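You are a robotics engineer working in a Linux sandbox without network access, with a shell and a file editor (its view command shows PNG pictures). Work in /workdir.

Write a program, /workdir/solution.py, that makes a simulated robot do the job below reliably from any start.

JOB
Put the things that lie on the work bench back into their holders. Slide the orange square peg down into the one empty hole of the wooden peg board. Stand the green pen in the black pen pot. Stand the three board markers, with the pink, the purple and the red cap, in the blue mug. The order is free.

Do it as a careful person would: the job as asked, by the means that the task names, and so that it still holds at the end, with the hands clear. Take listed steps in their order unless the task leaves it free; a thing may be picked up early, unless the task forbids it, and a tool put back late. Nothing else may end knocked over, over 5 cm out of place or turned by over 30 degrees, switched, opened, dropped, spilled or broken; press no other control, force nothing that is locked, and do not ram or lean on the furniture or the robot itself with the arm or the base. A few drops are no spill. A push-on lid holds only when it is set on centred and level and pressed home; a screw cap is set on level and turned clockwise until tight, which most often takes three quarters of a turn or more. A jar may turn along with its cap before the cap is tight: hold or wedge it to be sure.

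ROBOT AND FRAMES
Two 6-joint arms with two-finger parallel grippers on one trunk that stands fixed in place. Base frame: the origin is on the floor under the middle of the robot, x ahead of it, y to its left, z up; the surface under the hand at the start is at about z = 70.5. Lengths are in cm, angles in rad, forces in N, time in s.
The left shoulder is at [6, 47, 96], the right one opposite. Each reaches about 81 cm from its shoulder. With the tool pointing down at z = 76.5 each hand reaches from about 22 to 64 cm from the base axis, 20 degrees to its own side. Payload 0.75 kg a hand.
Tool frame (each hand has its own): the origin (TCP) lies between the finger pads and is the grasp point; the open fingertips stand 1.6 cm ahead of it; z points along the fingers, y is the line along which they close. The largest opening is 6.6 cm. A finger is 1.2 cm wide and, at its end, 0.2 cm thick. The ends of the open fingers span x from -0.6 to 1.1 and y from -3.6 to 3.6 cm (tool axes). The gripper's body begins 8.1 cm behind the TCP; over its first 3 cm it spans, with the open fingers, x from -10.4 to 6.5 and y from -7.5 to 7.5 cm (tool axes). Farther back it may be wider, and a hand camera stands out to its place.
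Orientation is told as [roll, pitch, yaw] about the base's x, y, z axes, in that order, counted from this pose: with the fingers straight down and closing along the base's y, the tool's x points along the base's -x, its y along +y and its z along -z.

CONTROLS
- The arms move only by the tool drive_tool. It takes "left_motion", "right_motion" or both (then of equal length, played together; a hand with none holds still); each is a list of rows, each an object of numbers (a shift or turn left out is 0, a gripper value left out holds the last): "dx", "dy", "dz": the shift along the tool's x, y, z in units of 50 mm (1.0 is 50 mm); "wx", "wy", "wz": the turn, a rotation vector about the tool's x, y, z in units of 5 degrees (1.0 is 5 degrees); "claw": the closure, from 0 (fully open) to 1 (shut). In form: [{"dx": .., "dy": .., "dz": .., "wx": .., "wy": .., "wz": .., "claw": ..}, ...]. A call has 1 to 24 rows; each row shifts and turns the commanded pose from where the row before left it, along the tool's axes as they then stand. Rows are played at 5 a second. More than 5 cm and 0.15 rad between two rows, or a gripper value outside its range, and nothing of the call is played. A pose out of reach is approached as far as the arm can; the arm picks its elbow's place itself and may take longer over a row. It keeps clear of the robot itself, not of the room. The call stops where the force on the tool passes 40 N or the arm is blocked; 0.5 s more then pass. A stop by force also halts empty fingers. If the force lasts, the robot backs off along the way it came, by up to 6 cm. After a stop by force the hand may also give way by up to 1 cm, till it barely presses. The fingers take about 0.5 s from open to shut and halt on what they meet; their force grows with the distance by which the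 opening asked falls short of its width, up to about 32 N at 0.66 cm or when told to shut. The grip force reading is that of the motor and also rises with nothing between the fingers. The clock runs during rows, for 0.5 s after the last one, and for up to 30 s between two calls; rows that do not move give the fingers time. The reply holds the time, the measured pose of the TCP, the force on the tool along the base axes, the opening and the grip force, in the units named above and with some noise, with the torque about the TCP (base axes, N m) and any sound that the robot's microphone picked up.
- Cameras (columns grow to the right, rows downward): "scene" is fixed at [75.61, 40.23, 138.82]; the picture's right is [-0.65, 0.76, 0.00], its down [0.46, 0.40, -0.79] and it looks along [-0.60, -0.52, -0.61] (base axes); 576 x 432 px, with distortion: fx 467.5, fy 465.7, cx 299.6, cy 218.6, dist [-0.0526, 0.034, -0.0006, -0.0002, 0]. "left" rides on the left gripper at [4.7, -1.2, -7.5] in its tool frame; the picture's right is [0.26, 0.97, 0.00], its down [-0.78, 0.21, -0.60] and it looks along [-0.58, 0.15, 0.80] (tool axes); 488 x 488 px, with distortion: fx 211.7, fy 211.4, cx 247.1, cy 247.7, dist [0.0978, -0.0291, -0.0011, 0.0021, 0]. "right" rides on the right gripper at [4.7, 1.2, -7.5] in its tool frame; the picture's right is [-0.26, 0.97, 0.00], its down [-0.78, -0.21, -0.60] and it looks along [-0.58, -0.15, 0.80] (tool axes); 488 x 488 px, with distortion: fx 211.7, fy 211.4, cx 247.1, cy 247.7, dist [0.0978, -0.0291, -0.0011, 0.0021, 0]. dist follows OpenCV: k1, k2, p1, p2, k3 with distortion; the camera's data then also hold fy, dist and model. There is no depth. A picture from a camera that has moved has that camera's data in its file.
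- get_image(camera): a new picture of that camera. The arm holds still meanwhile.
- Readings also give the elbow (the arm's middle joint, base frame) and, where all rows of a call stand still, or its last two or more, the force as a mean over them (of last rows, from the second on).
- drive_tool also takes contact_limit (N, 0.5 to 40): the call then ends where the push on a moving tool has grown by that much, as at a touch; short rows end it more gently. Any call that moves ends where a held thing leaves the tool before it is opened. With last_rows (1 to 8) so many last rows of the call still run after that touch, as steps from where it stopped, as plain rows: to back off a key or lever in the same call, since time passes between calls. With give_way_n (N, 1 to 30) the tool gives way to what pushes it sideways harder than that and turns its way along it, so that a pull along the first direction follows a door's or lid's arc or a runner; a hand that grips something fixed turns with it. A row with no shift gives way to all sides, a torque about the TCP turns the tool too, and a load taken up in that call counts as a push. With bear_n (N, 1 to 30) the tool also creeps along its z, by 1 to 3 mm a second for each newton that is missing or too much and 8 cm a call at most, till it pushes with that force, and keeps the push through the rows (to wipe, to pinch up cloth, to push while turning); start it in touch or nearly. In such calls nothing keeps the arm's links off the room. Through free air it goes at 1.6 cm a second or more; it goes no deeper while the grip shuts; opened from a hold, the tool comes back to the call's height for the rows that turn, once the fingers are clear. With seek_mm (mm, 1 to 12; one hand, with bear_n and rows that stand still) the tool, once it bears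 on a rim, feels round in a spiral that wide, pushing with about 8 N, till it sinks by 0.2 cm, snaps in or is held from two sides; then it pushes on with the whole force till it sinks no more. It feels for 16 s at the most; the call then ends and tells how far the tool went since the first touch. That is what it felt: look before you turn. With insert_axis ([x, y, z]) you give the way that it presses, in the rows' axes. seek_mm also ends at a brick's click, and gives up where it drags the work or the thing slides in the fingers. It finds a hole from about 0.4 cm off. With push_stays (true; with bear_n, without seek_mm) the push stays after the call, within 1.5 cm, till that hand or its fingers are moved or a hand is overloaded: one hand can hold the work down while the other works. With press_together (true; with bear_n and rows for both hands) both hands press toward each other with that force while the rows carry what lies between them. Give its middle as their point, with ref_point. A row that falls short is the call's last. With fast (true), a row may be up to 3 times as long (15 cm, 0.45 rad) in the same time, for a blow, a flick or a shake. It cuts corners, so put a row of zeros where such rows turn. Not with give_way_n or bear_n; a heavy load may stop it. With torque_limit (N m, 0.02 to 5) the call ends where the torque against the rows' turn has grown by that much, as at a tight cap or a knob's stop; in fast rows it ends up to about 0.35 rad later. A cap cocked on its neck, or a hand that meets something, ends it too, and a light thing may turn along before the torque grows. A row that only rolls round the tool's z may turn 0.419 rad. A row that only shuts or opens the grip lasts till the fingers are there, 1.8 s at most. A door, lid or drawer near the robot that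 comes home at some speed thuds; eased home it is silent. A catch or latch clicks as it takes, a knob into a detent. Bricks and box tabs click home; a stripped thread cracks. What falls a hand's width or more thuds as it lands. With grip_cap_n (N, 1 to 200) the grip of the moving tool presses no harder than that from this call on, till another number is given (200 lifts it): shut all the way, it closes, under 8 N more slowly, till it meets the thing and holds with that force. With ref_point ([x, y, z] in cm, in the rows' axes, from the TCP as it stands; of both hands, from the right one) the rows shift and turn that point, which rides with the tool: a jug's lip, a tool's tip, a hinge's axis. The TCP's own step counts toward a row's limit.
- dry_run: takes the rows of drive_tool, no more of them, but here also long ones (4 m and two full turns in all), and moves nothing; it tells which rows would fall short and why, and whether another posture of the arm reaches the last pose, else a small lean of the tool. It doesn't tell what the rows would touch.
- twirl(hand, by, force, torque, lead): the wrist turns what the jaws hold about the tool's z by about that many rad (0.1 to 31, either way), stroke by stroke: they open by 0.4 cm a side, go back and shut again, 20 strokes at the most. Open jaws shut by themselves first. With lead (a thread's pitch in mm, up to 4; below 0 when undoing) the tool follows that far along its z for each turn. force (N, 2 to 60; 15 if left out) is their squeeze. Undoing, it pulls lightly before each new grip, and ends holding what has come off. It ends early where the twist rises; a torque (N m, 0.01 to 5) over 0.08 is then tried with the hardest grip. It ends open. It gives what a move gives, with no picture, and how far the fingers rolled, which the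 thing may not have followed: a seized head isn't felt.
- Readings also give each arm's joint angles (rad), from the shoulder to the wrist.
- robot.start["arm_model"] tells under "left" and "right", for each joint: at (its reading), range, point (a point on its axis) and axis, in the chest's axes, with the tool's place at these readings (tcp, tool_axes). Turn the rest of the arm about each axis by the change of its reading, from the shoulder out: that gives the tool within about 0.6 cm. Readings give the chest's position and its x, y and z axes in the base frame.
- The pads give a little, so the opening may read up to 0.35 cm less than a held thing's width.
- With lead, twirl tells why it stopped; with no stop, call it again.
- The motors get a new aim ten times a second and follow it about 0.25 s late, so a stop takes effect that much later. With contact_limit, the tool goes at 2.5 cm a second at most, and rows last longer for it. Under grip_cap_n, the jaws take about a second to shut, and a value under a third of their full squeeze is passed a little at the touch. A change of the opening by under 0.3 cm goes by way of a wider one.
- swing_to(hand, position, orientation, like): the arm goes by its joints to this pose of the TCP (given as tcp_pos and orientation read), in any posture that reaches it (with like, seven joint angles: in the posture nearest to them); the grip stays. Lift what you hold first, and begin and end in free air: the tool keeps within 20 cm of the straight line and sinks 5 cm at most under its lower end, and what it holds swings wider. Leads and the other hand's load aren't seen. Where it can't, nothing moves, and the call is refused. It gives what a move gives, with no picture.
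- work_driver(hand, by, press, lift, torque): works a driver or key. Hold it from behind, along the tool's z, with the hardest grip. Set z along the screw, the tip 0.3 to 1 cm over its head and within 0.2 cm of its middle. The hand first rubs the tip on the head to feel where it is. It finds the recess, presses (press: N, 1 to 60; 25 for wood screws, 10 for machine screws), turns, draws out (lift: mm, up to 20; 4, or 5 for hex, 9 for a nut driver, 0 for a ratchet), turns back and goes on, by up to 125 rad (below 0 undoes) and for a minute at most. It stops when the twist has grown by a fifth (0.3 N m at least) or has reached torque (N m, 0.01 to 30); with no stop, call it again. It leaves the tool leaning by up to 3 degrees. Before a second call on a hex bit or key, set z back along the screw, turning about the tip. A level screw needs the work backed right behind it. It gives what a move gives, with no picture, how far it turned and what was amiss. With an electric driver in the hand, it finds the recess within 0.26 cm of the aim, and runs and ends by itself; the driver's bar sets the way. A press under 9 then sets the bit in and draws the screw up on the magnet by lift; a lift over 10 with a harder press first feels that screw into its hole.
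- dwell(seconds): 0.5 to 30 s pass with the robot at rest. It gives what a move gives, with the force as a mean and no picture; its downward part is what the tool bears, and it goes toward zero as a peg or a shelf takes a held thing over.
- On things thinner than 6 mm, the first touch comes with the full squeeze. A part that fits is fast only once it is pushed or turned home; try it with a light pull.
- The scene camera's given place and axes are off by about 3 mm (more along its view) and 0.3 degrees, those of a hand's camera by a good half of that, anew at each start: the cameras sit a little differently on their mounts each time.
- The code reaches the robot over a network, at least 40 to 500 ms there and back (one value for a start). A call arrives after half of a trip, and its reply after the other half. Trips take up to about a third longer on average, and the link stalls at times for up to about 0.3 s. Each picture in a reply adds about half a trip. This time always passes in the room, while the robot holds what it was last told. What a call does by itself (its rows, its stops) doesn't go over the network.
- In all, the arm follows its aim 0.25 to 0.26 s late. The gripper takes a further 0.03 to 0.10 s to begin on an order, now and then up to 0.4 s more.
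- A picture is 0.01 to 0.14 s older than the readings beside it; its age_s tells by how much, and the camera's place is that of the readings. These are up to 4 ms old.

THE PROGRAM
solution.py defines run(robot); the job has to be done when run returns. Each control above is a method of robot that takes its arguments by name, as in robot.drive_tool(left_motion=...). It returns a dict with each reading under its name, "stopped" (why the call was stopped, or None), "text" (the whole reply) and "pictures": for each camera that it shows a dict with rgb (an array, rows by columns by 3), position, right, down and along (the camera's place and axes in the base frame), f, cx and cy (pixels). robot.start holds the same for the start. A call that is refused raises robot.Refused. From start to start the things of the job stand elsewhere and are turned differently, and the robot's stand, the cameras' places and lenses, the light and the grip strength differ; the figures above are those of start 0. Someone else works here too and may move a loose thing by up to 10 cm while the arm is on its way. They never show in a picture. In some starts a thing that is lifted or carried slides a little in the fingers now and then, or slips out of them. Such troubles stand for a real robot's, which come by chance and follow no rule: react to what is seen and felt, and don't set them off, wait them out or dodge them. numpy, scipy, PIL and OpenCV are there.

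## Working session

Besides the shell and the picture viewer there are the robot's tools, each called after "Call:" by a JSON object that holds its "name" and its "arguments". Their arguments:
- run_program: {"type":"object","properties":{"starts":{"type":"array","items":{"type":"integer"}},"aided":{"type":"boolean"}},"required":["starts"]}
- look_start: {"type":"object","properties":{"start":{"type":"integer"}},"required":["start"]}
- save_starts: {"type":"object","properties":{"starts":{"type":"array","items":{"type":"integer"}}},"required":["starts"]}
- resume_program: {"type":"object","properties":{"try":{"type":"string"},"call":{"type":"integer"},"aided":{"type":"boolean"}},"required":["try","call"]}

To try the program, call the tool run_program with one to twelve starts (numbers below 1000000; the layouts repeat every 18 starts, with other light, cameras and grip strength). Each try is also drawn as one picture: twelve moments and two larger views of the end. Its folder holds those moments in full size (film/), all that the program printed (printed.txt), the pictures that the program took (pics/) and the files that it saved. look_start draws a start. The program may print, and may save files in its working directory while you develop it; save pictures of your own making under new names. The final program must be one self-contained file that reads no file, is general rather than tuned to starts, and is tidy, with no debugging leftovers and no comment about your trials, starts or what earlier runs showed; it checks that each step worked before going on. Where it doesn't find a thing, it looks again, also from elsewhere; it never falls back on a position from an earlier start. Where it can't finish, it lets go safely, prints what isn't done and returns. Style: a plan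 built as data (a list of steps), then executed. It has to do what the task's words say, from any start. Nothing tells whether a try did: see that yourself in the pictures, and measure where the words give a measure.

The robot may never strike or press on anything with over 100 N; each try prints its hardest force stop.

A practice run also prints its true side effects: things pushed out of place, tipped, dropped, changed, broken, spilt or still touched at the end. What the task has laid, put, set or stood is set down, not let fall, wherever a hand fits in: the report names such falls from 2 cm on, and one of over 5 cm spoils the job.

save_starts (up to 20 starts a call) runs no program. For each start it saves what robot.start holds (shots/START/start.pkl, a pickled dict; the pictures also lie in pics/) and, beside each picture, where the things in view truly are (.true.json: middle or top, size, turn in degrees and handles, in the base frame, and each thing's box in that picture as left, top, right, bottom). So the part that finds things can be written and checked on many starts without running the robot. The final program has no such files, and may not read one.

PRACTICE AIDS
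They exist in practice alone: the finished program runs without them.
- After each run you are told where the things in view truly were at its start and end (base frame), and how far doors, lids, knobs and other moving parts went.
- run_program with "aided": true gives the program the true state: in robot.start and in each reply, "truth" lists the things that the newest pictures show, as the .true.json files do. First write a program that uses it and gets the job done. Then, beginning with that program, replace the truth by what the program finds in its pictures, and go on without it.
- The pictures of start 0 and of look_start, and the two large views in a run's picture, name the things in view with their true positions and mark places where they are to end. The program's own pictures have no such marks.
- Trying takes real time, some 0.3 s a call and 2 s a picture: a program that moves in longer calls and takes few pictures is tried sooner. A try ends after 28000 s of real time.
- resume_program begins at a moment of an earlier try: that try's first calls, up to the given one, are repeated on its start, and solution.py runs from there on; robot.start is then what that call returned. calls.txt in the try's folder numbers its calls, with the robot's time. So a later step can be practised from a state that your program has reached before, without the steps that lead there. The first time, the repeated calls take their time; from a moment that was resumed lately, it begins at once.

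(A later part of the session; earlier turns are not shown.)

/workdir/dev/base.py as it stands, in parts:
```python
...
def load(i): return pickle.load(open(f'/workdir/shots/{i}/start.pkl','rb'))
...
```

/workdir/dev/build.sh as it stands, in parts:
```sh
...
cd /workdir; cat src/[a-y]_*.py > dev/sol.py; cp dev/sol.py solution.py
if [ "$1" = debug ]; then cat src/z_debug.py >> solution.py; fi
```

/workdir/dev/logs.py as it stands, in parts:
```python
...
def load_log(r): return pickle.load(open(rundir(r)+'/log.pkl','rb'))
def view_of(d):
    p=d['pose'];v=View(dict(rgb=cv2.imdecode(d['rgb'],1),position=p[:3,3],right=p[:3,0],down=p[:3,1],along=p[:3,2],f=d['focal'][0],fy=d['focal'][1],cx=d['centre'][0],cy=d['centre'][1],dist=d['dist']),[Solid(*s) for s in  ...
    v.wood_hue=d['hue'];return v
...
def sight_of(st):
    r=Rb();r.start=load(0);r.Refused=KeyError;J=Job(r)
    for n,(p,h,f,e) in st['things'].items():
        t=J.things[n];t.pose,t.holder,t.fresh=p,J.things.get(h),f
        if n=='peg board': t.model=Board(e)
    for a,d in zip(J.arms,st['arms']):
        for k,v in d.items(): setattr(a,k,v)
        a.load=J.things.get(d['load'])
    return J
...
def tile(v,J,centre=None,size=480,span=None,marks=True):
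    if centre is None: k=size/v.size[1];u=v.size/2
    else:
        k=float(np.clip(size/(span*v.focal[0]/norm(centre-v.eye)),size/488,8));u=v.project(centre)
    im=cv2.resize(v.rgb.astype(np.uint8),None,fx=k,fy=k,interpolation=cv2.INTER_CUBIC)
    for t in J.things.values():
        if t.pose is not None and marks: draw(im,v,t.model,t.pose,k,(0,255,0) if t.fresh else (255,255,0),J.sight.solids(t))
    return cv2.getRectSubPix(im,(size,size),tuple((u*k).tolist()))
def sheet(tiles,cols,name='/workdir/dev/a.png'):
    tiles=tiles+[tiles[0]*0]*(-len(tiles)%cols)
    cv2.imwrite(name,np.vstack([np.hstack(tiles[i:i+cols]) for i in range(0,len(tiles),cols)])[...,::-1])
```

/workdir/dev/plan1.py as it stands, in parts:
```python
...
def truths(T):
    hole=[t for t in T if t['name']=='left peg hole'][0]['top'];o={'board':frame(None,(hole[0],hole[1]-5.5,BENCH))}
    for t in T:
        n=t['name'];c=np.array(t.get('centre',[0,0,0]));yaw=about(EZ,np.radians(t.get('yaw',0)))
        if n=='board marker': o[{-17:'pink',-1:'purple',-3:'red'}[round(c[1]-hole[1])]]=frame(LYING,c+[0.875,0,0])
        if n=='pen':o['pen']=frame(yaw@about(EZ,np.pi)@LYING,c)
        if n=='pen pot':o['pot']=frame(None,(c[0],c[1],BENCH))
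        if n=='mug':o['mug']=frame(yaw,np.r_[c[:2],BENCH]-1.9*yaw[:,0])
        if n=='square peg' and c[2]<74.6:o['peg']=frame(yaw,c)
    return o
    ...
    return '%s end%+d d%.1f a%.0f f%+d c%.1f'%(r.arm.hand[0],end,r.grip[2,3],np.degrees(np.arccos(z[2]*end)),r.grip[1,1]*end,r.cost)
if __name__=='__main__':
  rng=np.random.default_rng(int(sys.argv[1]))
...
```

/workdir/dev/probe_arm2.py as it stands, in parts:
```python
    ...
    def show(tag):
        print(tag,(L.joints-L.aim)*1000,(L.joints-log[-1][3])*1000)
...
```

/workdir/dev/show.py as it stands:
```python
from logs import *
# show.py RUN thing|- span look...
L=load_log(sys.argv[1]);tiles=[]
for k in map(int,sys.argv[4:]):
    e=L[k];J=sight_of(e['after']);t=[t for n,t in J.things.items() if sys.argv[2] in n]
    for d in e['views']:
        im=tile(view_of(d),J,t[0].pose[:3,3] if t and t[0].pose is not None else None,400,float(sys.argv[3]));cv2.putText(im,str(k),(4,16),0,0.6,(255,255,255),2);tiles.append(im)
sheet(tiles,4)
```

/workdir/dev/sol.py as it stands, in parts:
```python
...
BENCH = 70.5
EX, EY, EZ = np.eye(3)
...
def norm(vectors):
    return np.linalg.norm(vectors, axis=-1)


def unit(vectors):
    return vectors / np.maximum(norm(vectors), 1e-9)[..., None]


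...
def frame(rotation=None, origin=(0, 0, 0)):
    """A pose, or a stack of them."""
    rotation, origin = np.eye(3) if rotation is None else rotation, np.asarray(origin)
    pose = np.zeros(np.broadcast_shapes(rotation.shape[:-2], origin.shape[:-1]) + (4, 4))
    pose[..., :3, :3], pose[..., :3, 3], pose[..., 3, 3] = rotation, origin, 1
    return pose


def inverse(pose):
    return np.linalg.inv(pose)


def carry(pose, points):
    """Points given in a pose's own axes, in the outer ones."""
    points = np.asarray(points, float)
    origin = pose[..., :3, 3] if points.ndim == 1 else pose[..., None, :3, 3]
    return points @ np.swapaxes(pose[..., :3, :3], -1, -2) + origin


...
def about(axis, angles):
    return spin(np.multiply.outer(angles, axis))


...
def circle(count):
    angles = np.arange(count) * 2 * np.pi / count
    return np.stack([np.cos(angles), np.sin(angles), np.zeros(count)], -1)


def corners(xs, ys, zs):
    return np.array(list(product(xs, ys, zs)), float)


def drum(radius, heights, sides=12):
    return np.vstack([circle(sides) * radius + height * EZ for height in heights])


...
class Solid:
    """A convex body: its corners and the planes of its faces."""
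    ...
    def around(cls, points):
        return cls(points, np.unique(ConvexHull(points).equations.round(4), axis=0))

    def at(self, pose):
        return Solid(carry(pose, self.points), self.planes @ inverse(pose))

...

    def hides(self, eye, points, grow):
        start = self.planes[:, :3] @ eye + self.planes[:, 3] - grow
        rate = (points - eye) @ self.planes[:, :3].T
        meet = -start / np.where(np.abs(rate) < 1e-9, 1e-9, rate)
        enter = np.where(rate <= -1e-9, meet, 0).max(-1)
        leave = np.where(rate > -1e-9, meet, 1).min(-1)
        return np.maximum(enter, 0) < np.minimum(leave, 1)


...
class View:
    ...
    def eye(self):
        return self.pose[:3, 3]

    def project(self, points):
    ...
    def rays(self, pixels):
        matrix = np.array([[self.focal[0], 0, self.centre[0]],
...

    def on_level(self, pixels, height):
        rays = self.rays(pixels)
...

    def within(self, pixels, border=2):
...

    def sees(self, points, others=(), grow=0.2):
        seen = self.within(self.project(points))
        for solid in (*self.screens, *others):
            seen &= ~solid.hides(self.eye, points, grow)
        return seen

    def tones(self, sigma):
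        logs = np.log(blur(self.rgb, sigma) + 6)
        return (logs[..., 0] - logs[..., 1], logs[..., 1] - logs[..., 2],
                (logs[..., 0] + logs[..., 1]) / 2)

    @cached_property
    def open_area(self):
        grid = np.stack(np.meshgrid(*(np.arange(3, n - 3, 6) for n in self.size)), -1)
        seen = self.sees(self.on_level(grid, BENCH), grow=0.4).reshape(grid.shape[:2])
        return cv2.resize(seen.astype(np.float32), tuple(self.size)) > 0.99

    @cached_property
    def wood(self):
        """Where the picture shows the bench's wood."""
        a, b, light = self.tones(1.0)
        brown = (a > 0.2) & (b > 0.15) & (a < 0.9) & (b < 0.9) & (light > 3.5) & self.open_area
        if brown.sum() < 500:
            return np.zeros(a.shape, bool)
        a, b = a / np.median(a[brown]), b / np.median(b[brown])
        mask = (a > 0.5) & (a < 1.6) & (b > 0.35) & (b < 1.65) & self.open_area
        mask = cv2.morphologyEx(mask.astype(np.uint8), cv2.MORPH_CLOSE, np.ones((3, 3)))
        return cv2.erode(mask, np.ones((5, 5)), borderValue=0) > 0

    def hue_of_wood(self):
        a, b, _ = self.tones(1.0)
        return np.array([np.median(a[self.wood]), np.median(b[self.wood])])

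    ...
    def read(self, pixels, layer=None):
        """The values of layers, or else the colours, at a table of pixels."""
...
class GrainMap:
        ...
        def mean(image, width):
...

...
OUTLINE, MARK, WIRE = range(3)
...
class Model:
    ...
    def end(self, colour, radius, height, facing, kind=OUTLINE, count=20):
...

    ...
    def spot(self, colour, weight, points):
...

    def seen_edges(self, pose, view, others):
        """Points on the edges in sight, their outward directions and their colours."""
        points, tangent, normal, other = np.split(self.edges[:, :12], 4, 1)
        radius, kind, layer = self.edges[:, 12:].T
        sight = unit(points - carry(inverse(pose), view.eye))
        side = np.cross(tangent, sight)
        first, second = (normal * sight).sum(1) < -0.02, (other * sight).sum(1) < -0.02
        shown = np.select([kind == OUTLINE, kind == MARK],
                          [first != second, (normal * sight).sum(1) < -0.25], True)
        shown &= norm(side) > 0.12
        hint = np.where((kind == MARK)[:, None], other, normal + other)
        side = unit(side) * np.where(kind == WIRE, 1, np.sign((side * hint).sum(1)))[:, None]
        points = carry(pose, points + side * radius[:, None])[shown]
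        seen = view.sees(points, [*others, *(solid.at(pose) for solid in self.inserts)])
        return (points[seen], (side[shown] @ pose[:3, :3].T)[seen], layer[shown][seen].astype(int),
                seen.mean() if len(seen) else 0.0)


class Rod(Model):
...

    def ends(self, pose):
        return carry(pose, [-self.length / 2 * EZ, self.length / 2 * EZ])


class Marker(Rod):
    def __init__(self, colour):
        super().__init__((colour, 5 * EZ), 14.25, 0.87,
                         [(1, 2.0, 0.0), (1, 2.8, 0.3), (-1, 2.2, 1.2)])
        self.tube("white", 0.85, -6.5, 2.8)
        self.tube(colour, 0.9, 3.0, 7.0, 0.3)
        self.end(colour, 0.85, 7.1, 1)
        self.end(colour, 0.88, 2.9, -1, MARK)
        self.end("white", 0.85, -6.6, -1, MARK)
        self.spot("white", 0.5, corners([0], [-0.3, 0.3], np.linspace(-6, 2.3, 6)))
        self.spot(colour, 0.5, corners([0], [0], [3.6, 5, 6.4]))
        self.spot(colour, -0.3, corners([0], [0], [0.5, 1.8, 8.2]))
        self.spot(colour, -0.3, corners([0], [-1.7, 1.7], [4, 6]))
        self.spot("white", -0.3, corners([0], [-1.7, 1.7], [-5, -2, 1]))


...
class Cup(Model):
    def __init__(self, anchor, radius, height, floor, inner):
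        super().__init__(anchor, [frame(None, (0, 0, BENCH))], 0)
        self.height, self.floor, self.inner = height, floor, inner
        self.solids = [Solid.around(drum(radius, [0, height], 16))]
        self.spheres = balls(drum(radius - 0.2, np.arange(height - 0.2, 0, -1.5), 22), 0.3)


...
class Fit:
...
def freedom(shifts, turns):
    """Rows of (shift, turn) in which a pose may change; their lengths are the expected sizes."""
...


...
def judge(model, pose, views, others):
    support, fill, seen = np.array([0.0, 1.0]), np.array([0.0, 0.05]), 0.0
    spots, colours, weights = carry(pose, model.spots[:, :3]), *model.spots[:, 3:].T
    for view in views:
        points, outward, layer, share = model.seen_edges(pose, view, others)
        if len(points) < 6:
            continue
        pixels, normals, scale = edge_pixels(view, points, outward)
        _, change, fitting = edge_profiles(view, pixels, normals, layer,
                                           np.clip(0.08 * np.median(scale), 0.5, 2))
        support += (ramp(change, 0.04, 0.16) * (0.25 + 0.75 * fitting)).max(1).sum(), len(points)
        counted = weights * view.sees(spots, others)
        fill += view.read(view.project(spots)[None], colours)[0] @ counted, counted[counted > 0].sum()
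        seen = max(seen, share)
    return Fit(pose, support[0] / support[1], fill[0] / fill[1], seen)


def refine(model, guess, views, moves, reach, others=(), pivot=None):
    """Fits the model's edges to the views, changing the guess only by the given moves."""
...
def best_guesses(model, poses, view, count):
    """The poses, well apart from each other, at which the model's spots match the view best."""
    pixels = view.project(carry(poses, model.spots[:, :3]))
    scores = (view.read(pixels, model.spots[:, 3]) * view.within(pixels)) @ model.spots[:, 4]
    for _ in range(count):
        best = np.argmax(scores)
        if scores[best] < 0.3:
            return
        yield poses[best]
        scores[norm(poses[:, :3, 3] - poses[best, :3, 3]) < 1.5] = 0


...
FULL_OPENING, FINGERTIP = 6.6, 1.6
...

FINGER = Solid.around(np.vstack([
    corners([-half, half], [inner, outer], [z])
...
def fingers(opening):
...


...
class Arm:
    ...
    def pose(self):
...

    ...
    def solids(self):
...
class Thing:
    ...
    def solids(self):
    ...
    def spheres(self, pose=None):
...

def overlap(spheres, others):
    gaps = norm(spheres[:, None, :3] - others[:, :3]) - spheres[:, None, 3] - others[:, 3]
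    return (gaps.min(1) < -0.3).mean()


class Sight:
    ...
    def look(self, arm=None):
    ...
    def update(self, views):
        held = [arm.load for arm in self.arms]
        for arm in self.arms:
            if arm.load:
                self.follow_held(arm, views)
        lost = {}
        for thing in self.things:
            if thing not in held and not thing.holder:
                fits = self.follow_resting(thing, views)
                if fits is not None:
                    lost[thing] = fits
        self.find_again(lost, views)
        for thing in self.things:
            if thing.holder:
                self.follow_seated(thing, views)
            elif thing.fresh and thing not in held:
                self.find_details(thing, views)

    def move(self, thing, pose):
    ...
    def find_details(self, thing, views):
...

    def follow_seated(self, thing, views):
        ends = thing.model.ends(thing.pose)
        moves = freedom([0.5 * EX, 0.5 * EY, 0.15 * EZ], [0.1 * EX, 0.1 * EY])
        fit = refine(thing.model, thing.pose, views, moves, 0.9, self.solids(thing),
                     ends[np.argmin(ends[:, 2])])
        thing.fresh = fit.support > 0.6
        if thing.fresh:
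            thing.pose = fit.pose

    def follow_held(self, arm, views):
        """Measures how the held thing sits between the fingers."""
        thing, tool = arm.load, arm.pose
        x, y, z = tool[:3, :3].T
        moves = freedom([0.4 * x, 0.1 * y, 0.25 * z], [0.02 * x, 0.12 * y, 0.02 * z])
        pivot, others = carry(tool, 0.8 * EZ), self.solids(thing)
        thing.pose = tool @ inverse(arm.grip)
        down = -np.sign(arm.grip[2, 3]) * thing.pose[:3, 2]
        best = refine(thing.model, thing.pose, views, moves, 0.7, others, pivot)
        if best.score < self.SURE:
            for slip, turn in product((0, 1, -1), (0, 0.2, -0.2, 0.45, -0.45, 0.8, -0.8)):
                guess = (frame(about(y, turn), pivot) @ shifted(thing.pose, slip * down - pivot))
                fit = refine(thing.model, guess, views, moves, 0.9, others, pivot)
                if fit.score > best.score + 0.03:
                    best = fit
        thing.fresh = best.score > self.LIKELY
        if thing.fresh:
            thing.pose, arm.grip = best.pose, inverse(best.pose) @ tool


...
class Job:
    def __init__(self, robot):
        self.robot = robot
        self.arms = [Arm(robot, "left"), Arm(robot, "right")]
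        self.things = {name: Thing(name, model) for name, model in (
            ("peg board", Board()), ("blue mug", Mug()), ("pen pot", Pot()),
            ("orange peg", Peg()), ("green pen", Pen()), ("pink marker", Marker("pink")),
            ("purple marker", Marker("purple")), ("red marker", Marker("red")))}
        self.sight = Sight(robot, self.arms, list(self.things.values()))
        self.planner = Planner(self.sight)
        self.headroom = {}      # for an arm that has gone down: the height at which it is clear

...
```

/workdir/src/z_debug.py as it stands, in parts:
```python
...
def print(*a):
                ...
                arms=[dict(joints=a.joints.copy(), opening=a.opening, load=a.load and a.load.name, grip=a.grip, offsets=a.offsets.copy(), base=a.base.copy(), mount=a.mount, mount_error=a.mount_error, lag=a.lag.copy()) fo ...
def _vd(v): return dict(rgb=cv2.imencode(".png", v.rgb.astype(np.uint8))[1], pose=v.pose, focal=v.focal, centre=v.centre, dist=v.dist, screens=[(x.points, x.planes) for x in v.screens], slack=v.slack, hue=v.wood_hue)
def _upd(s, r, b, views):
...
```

View /workdir/dev/b.png

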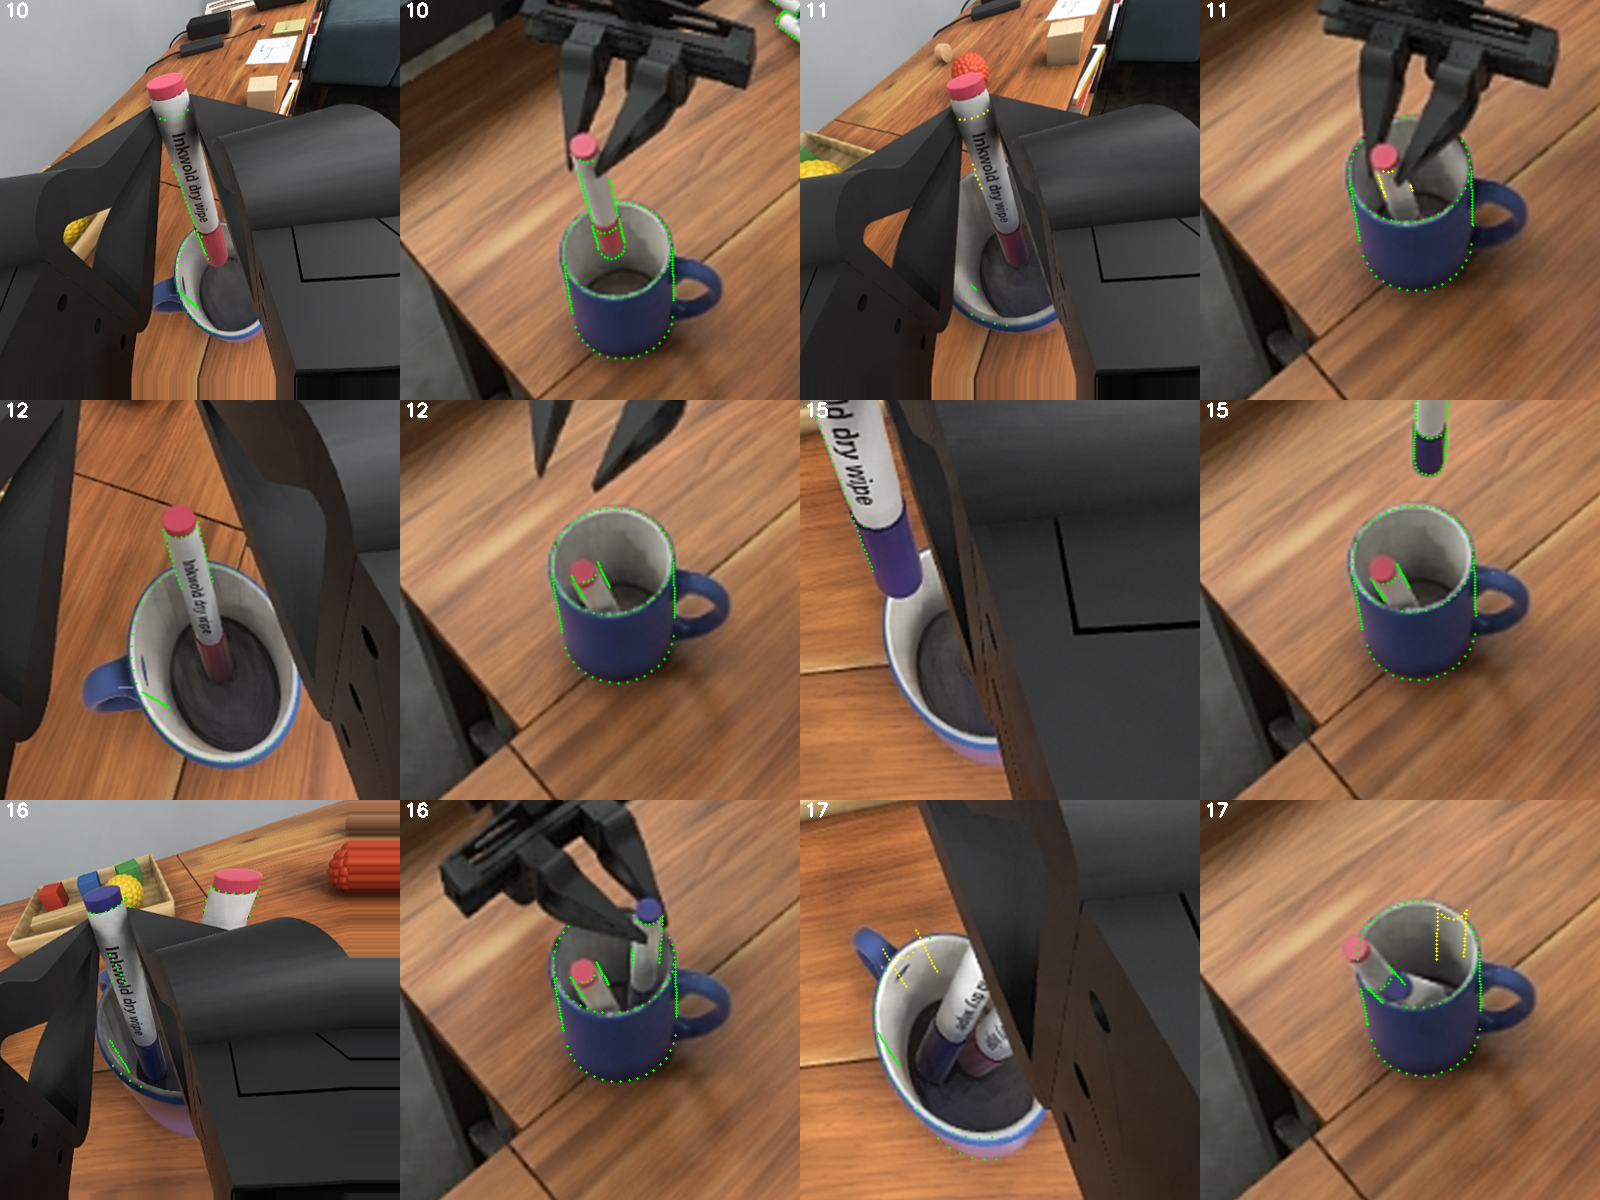

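View /workdir/dev/c.png

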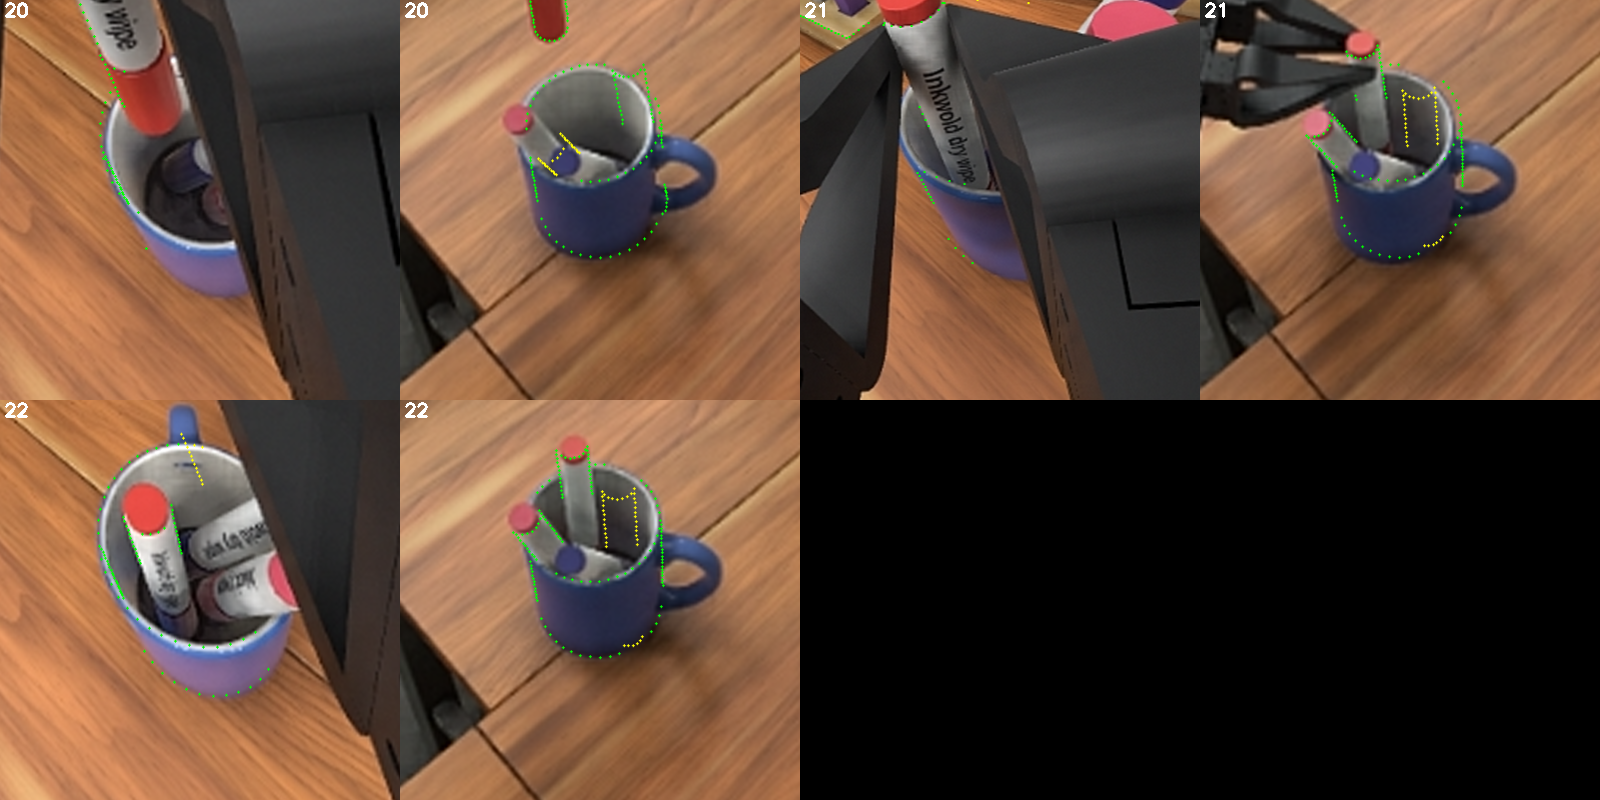

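View /workdir/dev/a.png

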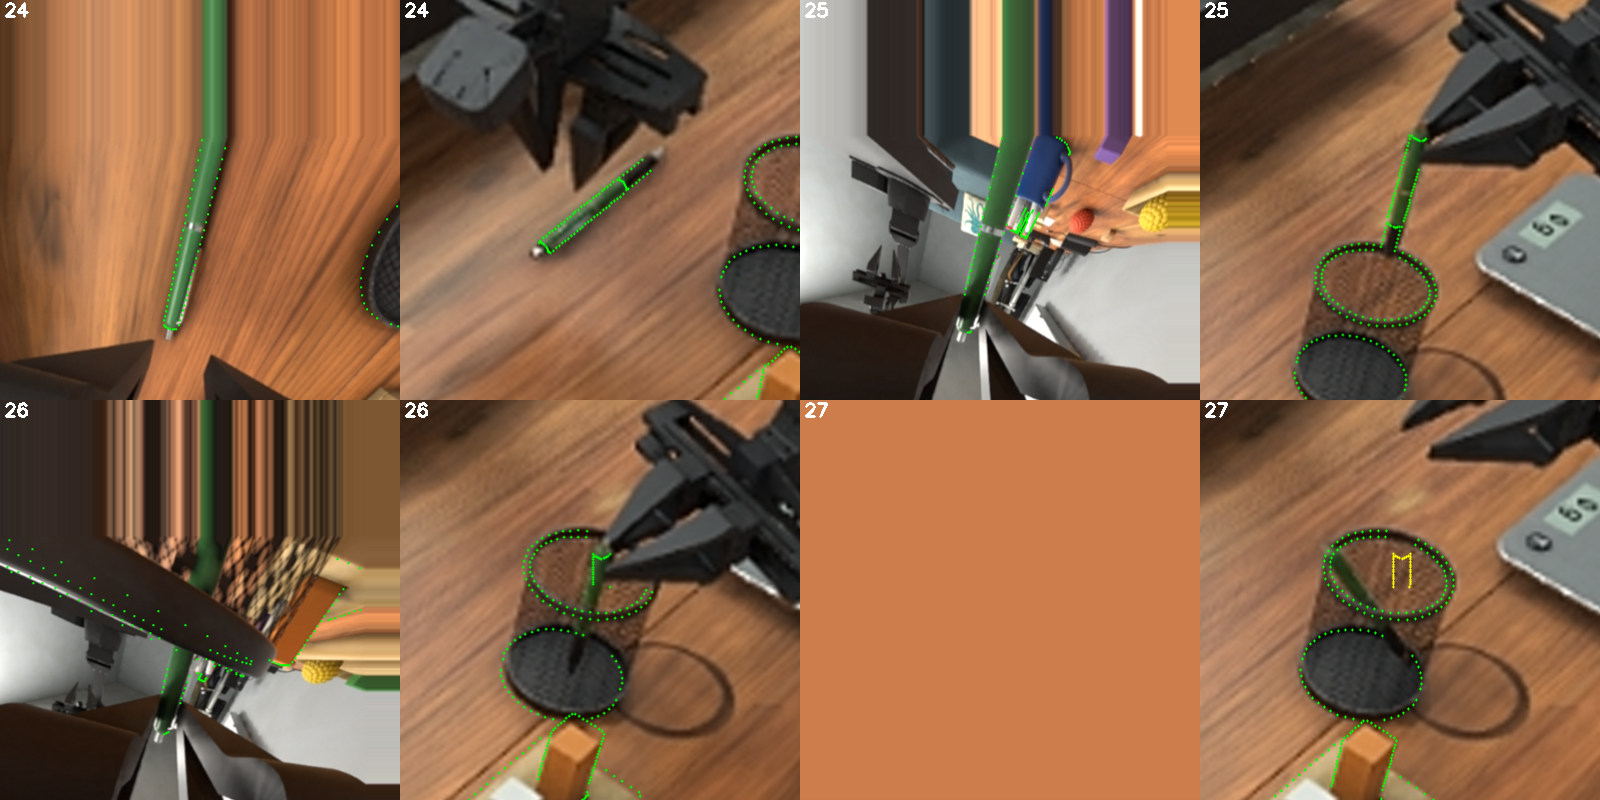

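```bash
cd /workdir/dev; cat > fing.py <<'E'
from logs import *
import sol
L=load_log('007');tiles=[]
sol.FINGER=Solid.around(np.vstack([corners([-h,h],[i,o],[z]) for z,h,i,o in ((1.6,0.55,0.0,0.2),(-4,2.1,0.6,2.5),(-7,2.7,0.9,2.9))]))
for k in (1,4,5,10,12,25):
    e=L[k];J=sight_of(e['after']);v=view_of(e['views'][0]);a=min(J.arms,key=lambda a:norm(a.pose[:3,3]-v.eye))
    g=np.stack(np.meshgrid(np.arange(488),np.arange(488)),-1);P=v.eye+30*v.rays(g)
    m=np.zeros(488*488,bool)
    for f in fingers(a.opening): m|=f.at(a.pose).hides(v.eye,P,0.0)
    m=m.reshape(488,488).astype(np.uint8);im=(255*(v.rgb/255)**0.6).astype(np.uint8);im[m>cv2.erode(m,np.ones((3,3)))]=(0,255,0);tiles.append(im)
sheet(tiles,3)
E
python fing.py
```

```text
(no output)
```

View /workdir/dev/a.png

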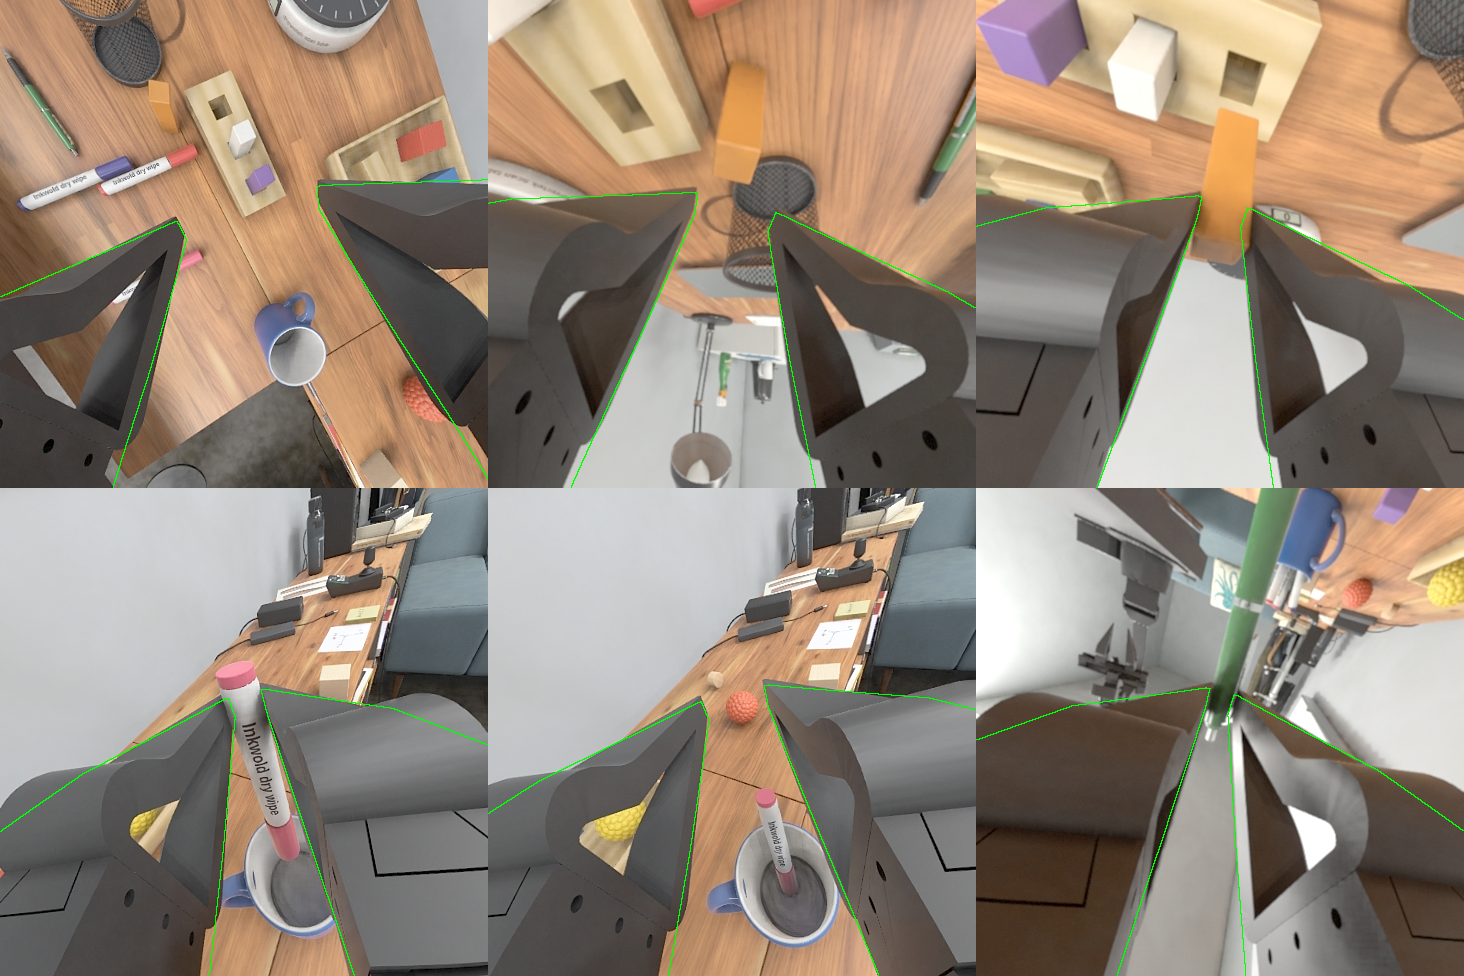

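```bash
cd /workdir && python - <<'E'
s=open('src/a_geometry.py').read()
s=s.replace("        return Solid(carry(pose, self.points), self.planes @ inverse(pose))","        return type(self)(carry(pose, self.points), self.planes @ inverse(pose))")
s=s.rstrip()+'''


class Beaker(Solid):
    """An upright drum that is open at the top, so that what stands in it shows through there."""

    def hides(self, eye, points, grow):
        rim = self.points[len(self.points) // 2:]
        mouth = rim.mean(0)
        radius = norm(rim[0] - mouth) - 0.4
        share = (eye[2] - mouth[2]) / np.maximum(eye[2] - points[:, 2:], 1e-3)
        through = (norm(eye + share * (points - eye) - mouth) < radius - grow) & (eye[2] > mouth[2])
        inside = norm((points - mouth)[:, :2]) < radius + 0.3
        return super().hides(eye, points, grow) & ~(through & inside)


'''
s=s.replace('''    def hides(self, eye, points, grow):
        start =''','''    def hides(self, eye, points, grow):
        """Which of the points lie behind the body or in it, with the body grown a little."""
        start =''')
open('src/a_geometry.py','w').write(s)

s=open('src/b_pictures.py').read()
s=s.replace('''    def sees(self, points, others=(), grow=0.2):
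        seen = self.within(self.project(points))
        for solid in (*self.screens, *others):
            seen &= ~solid.hides(self.eye, points, grow)
        return seen
''','''    def sees(self, points, others=(), margin=0.0):
        seen = self.within(self.project(points)) & ((points - self.eye) @ self.pose[:3, 2] > 1)
        if seen.any():
            sights = unit(points[seen] - self.eye)
            middle = unit(sights.mean(0))
            spread = np.arccos(np.clip(sights @ middle, -1, 1)).max()
            for solid, grow in (*product(self.screens, [2 * self.slack]), *product(others, [0.1])):
                if solid.is_within(self.eye, middle, spread):
                    seen &= ~solid.hides(self.eye, points, grow + margin)
        return seen
''')
s=s.replace("self.sees(self.on_level(grid, BENCH), grow=0.4)","self.sees(self.on_level(grid, BENCH), margin=0.3)")
open('src/b_pictures.py','w').write(s)

s=open('src/a_geometry.py').read()
s=s.replace('''    def hides(self, eye, points, grow):
        """Which''','''    @cached_property
    def ball(self):
        middle = self.points.mean(0)
        return middle, norm(self.points - middle).max() + 1

    def is_within(self, eye, direction, angle):
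        """Whether the body may reach into this cone of sight."""
        offset, radius = self.ball[0] - eye, self.ball[1]
        distance = np.sqrt(offset @ offset)
        return distance < radius or (np.arccos(0.9999 * offset @ direction / distance)
                                     < angle + np.arcsin(radius / distance))

    def hides(self, eye, points, grow):
        """Which''')
open('src/a_geometry.py','w').write(s)

s=open('src/d_arms.py').read()
a=s.index("FINGER = Solid");b=s.index("LINK =")
s=s[:a]+'''FINGER = Solid.around(np.vstack([corners([-half, half], across, [along]) for along, half, across in (
    (FINGERTIP, 0.6, (0.0, 0.22)), (-5.2, 2.7, (0.85, 3.0)), (-7.3, 2.7, (1.1, 3.0)))]))
'''+s[b:]
open('src/d_arms.py','w').write(s)

s=open('src/c_models.py').read()
s=s.replace('''        self.end("white", 0.85, -6.6, -1, MARK)
        self.spot("white", 0.5, corners([0], [-0.3, 0.3], np.linspace(-6, 2.3, 6)))
        self.spot(colour, 0.5, corners([0], [0], [3.6, 5, 6.4]))
''','''        self.end(colour, 0.8, -6.65, 1, MARK)
        self.end(colour, 0.75, -7.1, -1)
        self.spot("white", 0.4, corners([0], [-0.4, 0.4], np.linspace(-5, 2, 6)))
        self.spot(colour, 0.4, corners([0], [0], [3.8, 5, 6.4]))
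        self.spot(colour, 0.2, corners([0], [-0.3, 0.3], [-6.95]))
''')
s=s.replace('''        self.spot("white", -0.3, corners([0], [-1.7, 1.7], [-5, -2, 1]))
''','')
s=s.replace("self.solids = [Solid.around(drum(radius, [0, height], 16))]","self.solids = [Beaker.around(drum(radius, [0, height], 16))]")
s=s.replace('''    def ends(self, pose):
''','''    def spots_for(self, poses, view):
        """On a round rod the spots beside the axis are laid across the line of sight."""
        if self.square:
            return super().spots_for(poses, view)
        across = unit(np.cross(poses[..., :3, 2], poses[..., :3, 3] - view.eye))
        return carry(poses, self.spots[:, :3] * EZ) + self.spots[:, 1:2] * across[..., None, :]

    def ends(self, pose):
''')
s=s.replace('''    def seen_edges(''','''    def spots_for(self, poses, view):
        return carry(poses, self.spots[:, :3])

    def seen_edges(''')
s=s.replace('''    spots, colours, weights = carry(pose, model.spots[:, :3]), *model.spots[:, 3:].T
''','''    colours, weights = model.spots[:, 3:].T
''')
s=s.replace('''        counted = weights * view.sees(spots, others)
''','''        spots = model.spots_for(pose, view)
        counted = weights * view.sees(spots, others)
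''')
s=s.replace("view.project(carry(poses, model.spots[:, :3]))","view.project(model.spots_for(poses, view))")
s=s.rstrip()+'''


def refine_standing(model, guess, views, others):
    ends = model.ends(guess)
    moves = freedom([0.5 * EX, 0.5 * EY, 0.15 * EZ], [0.06 * EX, 0.06 * EY])
    return refine(model, guess, views, moves, 0.6, others, ends[np.argmin(ends[:, 2])])


def search_cup(model, upward, cup, place, views, others):
    """Fits of a rod that stands anyhow in the cup at this place; upward is 1 or -1 for its z."""
    disc = (cup.inner - model.radius) * np.vstack([0 * EZ, circle(7) / 3, circle(14) / 1.5, circle(28)])
    feet = np.repeat(disc, len(disc), 0) + cup.floor * EZ
    axes = unit(np.tile(disc, (len(disc), 1)) + cup.height * EZ - feet)
    middles = place + feet + axes * model.length / 2 + model.radius * norm(axes[:, :2])[:, None] * EZ
    first = unit(np.cross(EY, axes))
    poses = frame(np.stack([first, upward * np.cross(axes, first), upward * axes], -1), middles)
    colours, weights = model.spots[:, 3:].T
    scores = np.zeros(len(poses))
    for view in views:
        spots = model.spots_for(poses, view)
        seen = view.sees(spots.reshape(-1, 3), others).reshape(len(poses), -1)
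        scores += (seen * (view.read(view.project(spots), colours) - 0.3 * (weights > 0))) @ weights
    ends = model.ends(poses)
    for _ in range(5):
        best = np.argmax(scores)
        yield refine_standing(model, poses[best], views, others)
        scores[norm(ends - ends[best]).max(-1) < 1.3] = -np.inf


'''
open('src/c_models.py','w').write(s)

s=open('src/e_sight.py').read()
a=s.index("    def follow_seated");b=s.index("    def follow_held")
s=s[:a]+'''    def follow_contents(self, holder, views):
        """Updates what stands in a holder; a rod in a cup may have leaned over to anywhere."""
        contents = [thing for thing in self.things if thing.holder is holder]
        fits = {thing: refine_standing(thing.model, thing.pose, views, self.solids(thing))
                for thing in contents}
        doubtful = [thing for thing in contents if fits[thing].score < self.SURE
                    or not thing.stands_in(holder, fits[thing].pose)]
        for thing in contents:
            thing.fresh = thing not in doubtful
            if thing.fresh:
                thing.pose = fits[thing].pose
        found = [(thing, fits[thing]) for thing in doubtful]
        if holder.fresh and isinstance(holder.model, Cup):
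            others = self.solids(*doubtful)
            found += [(thing, fit) for thing in doubtful for fit in search_cup(
                thing.model, np.sign(thing.pose[2, 2]), holder.model, holder.pose[:3, 3], views, others)]
        for thing, fit in sorted(found, key=lambda pair: -pair[1].score):
            taken = [other.spheres() for other in contents if other.fresh]
            if (not thing.fresh and fit.score > self.LIKELY and thing.stands_in(holder, fit.pose)
                    and all(overlap(thing.spheres(fit.pose), other) < 0.4 for other in taken)):
                thing.pose, thing.fresh = fit.pose, True

'''+s[b:]
s=s.replace('''            if thing.holder:
                self.follow_seated(thing, views)
            elif thing.fresh and thing not in held:
                self.find_details(thing, views)
''','''            if isinstance(thing.model, (Cup, Board)) and thing.pose is not None:
                self.follow_contents(thing, views)
                if thing.fresh:
                    self.find_details(thing, views)
''')
s=s.replace('''

def overlap(''','''
    def stands_in(self, holder, pose):
        """Whether a rod in this pose reaches from the holder's floor up through its mouth."""
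        foot, head = sorted(self.model.ends(inverse(holder.pose) @ pose), key=lambda end: end[2])
        model = holder.model
        at_mouth = foot + (head - foot) * (model.height - foot[2]) / max(head[2] - foot[2], 1)
        if isinstance(model, Board):
            return foot[2] < model.floor + 0.6 and norm(at_mouth[:2] - (0, model.empty)) < 0.8
        return (foot[2] < model.floor + 2 and head[2] > model.height
                and max(norm(foot[:2]), norm(at_mouth[:2])) < model.inner - self.model.radius + 0.7)


def overlap(''')
open('src/e_sight.py','w').write(s)
s=open('src/z_debug.py').read()
s=s.replace("screens=[(x.points, x.planes) for x in v.screens], ","")
open('src/z_debug.py','w').write(s)
s=open('dev/logs.py').read()
s=s.replace("def view_of(d):","def view_of(d,J):").replace("[Solid(*s) for s in d['screens']],d['slack'])","[],d['slack'])\n    if d['slack']>0.1: v.screens=[s for a in J.arms for s in a.solids()]\n    else:\n        a=min(J.arms,key=lambda a:norm(a.pose[:3,3]-v.eye));v.screens=[f.at(a.pose) for f in fingers(a.opening)]")
open('dev/logs.py','w').write(s)
E
sed -i 's/view_of(d)/view_of(d,J)/' dev/show.py
dev/build.sh; cat > dev/replay.py <<'E'
from logs import *
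import sol,time
# replay.py RUN [thing span look...] : sequential replay of the tracker, with errors against truth
def true_centres(T,base):
    o={}
    for t in T or []:
        if 'centre' in t: o.setdefault(t['name'],[]).append((carry(base,t['centre']),t))
    return o
def err(t,C):
    n={'orange peg':'square peg','green pen':'pen','blue mug':'mug'}.get(t.name,'board marker' if 'marker' in t.name else t.name)
    if n not in C or t.pose is None: return np.nan
    p=t.pose[:3,3]
    if 'marker' in n: p=carry(t.pose,[0,0,-0.875])
    if n=='mug': return min(norm((c-1.9*about(EZ,np.radians(x['yaw']))[:,0]-p)[:2]) for c,x in C[n])
    if n in('pen pot','peg board'): return min(norm((c-p)[:2]) for c,x in C[n])
    return min(norm(c-p) for c,x in C[n])
last={}
_j=sol.judge
def judge(model,pose,views,others):
    f=_j(model,pose,views,others);last[pose.tobytes()]=f;last.setdefault(id(model),[]).append(f);return f
sol.judge=judge
def replay(run,show=None,upto=999):
    L=load_log(run);prev=None;tiles=[]
    for k,e in enumerate(L[:upto+1]):
        J=sight_of(e['before'])
        if prev:
            for n,t in J.things.items():
                b,a=e['before']['things'][n],L[k-1]['after']['things'][n]
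                if b[0] is not None and a[0] is not None and np.allclose(b[0],a[0]) or k==1: t.pose,t.model=prev.things[n].pose,prev.things[n].model
            for a,p in zip(J.arms,prev.arms):
                if a.load and p.load and a.load.name==p.load.name: a.grip=p.grip
        V=[view_of(d,J) for d in e['views']];last.clear();t0=time.time();J.sight.update(V);t0=time.time()-t0
        C=true_centres(e['truth'],L[-1]['after']['arms'][0]['base']);out=[]
        for n,t in J.things.items():
            fs=last.get(id(t.model),[]);f=last.get(t.pose.tobytes()) if t.pose is not None else None
            f=f or (max(fs,key=lambda f:f.score) if fs else Fit(None,0,0,0))
            tag='H' if any(a.load is t for a in J.arms) else 'S' if t.holder else ''
            out.append('%s%s%s %.2f%s e%.1f'%(n.split()[0][:4] if 'marker' in n else n.split()[1][:4],tag,'' if t.fresh else '?',f.score,'*' if len(fs)>1 else '',err(t,C)))
        print('%2d %d %.1fs'%(k,len(V),t0),' | '.join(out),flush=True);prev=J
        if show and k in show[2]:
            t=[t for n,t in J.things.items() if show[0] in n]
            for v in V:
                im=tile(v,J,t[0].pose[:3,3] if t and t[0].pose is not None else None,400,show[1]);cv2.putText(im,str(k),(4,16),0,0.6,(255,255,255),2);tiles.append(im)
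    if tiles: sheet(tiles,4)
if __name__=='__main__':
    sh=(sys.argv[2],float(sys.argv[3]),list(map(int,sys.argv[4:]))) if len(sys.argv)>2 else None
    replay(sys.argv[1],sh,max(sh[2]) if sh else 999)
E
cd dev; python replay.py 007 mug 26 10 11 16 17 21 22 27
```

```text
 0 1 2.5s boar 0.97 enan | mug 0.91* e0.3 | pot 0.91* e0.3 | peg 1.00* e0.8 | pen 0.93* e0.4 | pink 0.92* e0.3 | purp 0.88* e0.2 | red 0.85* e0.1
 1 2 1.1s boar 0.93 e0.2 | mug 0.92 e0.3 | pot 0.92 e0.3 | peg 0.90 e0.2 | pen 0.99 e0.4 | pink 0.94 e0.1 | purp 0.94 e0.1 | red 0.92 e0.1
 2 2 1.2s boar 0.93 e0.2 | mug 0.93 e0.2 | pot 0.90 e0.3 | peg 0.84 e0.3 | pen 0.90 e0.5 | pink 0.97 e0.2 | purp 0.87 e0.2 | red 0.92 e0.1
 3 1 0.5s boar 0.96 e0.3 | mug 0.93 e0.2 | pot 0.90 e0.3 | peg 1.01 e0.3 | pen 0.86 e0.7 | pink 0.90 e0.3 | purp 0.86 e0.2 | red 0.84 e0.2
 4 2 1.0s boar 0.94 e0.3 | mug 0.93 e0.2 | pot 0.92 e0.3 | peg 0.91 e0.2 | pen 0.94 e0.1 | pink 0.90 e0.3 | purp 0.86 e0.2 | red 0.85 e0.2
 5 2 0.9s boar 0.91 e0.2 | mug 0.93 e0.2 | pot? 0.00 e0.3 | pegH 0.92 e0.3 | pen 0.85 e0.6 | pink 0.89 e0.3 | purp 0.86 e0.2 | red 0.83 e0.2
 6 2 1.3s boar 0.86 e0.2 | mug 0.93 e0.2 | pot? 0.00 e0.3 | pegH 0.94 e0.2 | pen 0.80* e0.8 | pink 0.89 e0.3 | purp 0.86 e0.2 | red 0.83 e0.2
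 7 2 1.1s boar 0.88 e0.2 | mug 0.93 e0.2 | pot? 0.00 e0.3 | pegS 0.94 e0.2 | pen 0.82 e0.7 | pink 0.89 e0.3 | purp 0.86 e0.2 | red 0.82 e0.2
 8 1 0.8s boar 0.91 e0.3 | mug 0.93 e0.2 | pot? 0.00 e0.3 | pegS 0.95 e0.3 | pen 0.91* e0.8 | pink 0.89 e0.3 | purp 0.86 e0.2 | red 0.82 e0.2
 9 2 1.2s boar 0.91 e0.3 | mug 0.92 e0.1 | pot 0.94 e0.3 | pegS 0.93 e0.3 | pen 0.95 e0.3 | pink 0.96 e0.2 | purp 1.01 e0.2 | red 0.83 e0.2
10 2 1.1s boar 0.94 e0.3 | mug 0.83 e0.1 | pot 0.94 e0.3 | pegS 0.91 e0.3 | pen 0.88 e0.6 | pinkH 0.85 e0.1 | purp 1.02 e0.2 | red 0.84 e0.2
11 2 2.8s boar 0.95 e0.3 | mug 0.82 e0.1 | pot 0.94 e0.3 | pegS 0.92 e0.3 | pen 0.86 e0.6 | pinkH 0.74* e0.1 | purp 1.01 e0.2 | red 0.86 e0.2
12 2 2.9s boar 0.94 e0.3 | mug 0.80* e0.1 | pot 0.93 e0.3 | pegS 0.91 e0.3 | pen 0.85 e0.7 | pinkS 0.77* e0.2 | purp 0.93 e0.2 | red 0.84 e0.2
13 1 0.8s boar 0.94 e0.3 | mug 0.96 e0.2 | pot 0.94 e0.3 | pegS 0.91 e0.3 | pen 0.86 e0.7 | pinkS 0.89 e0.3 | purp 0.93 e0.2 | red 0.83 e0.2
14 2 1.4s boar 0.88 e0.2 | mug 0.96 e0.2 | pot 0.94 e0.3 | pegS 0.93 e0.2 | pen 0.84 e0.6 | pinkS 0.87 e0.2 | purp 0.95 e0.2 | red 0.90 e0.2
15 2 1.2s boar 0.95 e0.3 | mug 0.87 e0.1 | pot 0.94 e0.3 | pegS 0.91 e0.2 | pen 0.86 e0.7 | pinkS 0.84 e0.3 | purpH 0.89 e0.2 | red 0.88 e0.1
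16 2 1.2s boar 0.94 e0.3 | mug 0.88 e0.1 | pot 0.93 e0.3 | pegS 0.92 e0.3 | pen 0.85 e0.7 | pinkS 0.90 e0.1 | purpH 0.86 e0.2 | red 0.86 e0.1
17 2 2.6s boar 0.94 e0.3 | mug 0.85 e0.1 | pot 0.93 e0.4 | pegS 0.91 e0.3 | pen 0.86 e0.7 | pinkS? 0.52* e1.3 | purpS 0.80* e0.3 | red 0.88 e0.1
18 1 1.3s boar 0.94 e0.3 | mug 0.94 e0.2 | pot 0.93 e0.4 | pegS 0.91 e0.3 | pen 0.86 e0.7 | pinkS? 0.67* e1.3 | purpS 0.87* e0.5 | red 0.88 e0.1
19 2 2.3s boar 0.88 e0.2 | mug 0.95 e0.3 | pot 0.91 e0.3 | pegS 0.92 e0.3 | pen 0.80* e2.8 | pinkS 0.76* e0.3 | purpS 0.88 e0.5 | red 0.90 e0.2
20 2 2.4s boar 0.95 e0.3 | mug 0.95 e0.3 | pot 0.84 e0.8 | pegS 0.93 e0.3 | pen 0.92* e0.4 | pinkS? 0.59* e0.3 | purpS 0.82* e0.4 | redH 0.88 e0.2
21 2 3.1s boar 0.88 e0.3 | mug 0.86 e0.5 | pot 0.90 e0.6 | pegS 0.91 e0.3 | pen 0.91 e0.8 | pinkS 0.83* e1.0 | purpS 0.86 e0.2 | redH 0.79* e0.1
22 2 2.3s boar 0.88 e0.1 | mug 0.93 e0.2 | pot 0.83 e0.7 | pegS 0.91 e0.3 | pen 0.84 e0.7 | pinkS 0.75* e1.0 | purpS 0.79* e0.4 | redS 0.73* e0.5
23 1 0.9s boar 0.95 e0.3 | mug 0.97 e0.2 | pot 0.94 e0.4 | pegS 0.91 e0.3 | pen 0.85 e0.7 | pinkS 0.85 e0.9 | purpS 0.83 e0.4 | redS 0.85* e1.5
24 2 1.6s boar 0.93 e0.2 | mug 0.93 e0.4 | pot 0.87 e0.4 | pegS 0.96 e0.3 | pen 1.01 e0.2 | pinkS 0.87 e0.9 | purpS 0.86* e0.5 | redS 0.84 e1.5
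25 2 3.5s boar 0.92 e0.3 | mug 0.93 e0.3 | pot 0.91 e0.4 | pegS 0.92 e0.3 | penH 0.72* e0.1 | pinkS 0.75* e0.9 | purpS 0.81* e0.2 | redS 0.71* e0.8
26 2 5.4s boar 0.78* e0.3 | mug 0.98 e0.2 | pot 0.67* e0.1 | pegS 0.82 e0.8 | penH 0.78* e0.4 | pinkS 0.69* e0.8 | purpS 0.70* e0.3 | redS 0.76* e1.8
27 2 2.4s boar 0.93 e0.3 | mug 0.95 e0.2 | pot 0.92 e0.4 | pegS 0.92 e0.4 | penS 0.75* e2.4 | pinkS 0.75* e1.7 | purpS 0.80* e0.3 | redS? 0.71* e1.5
```

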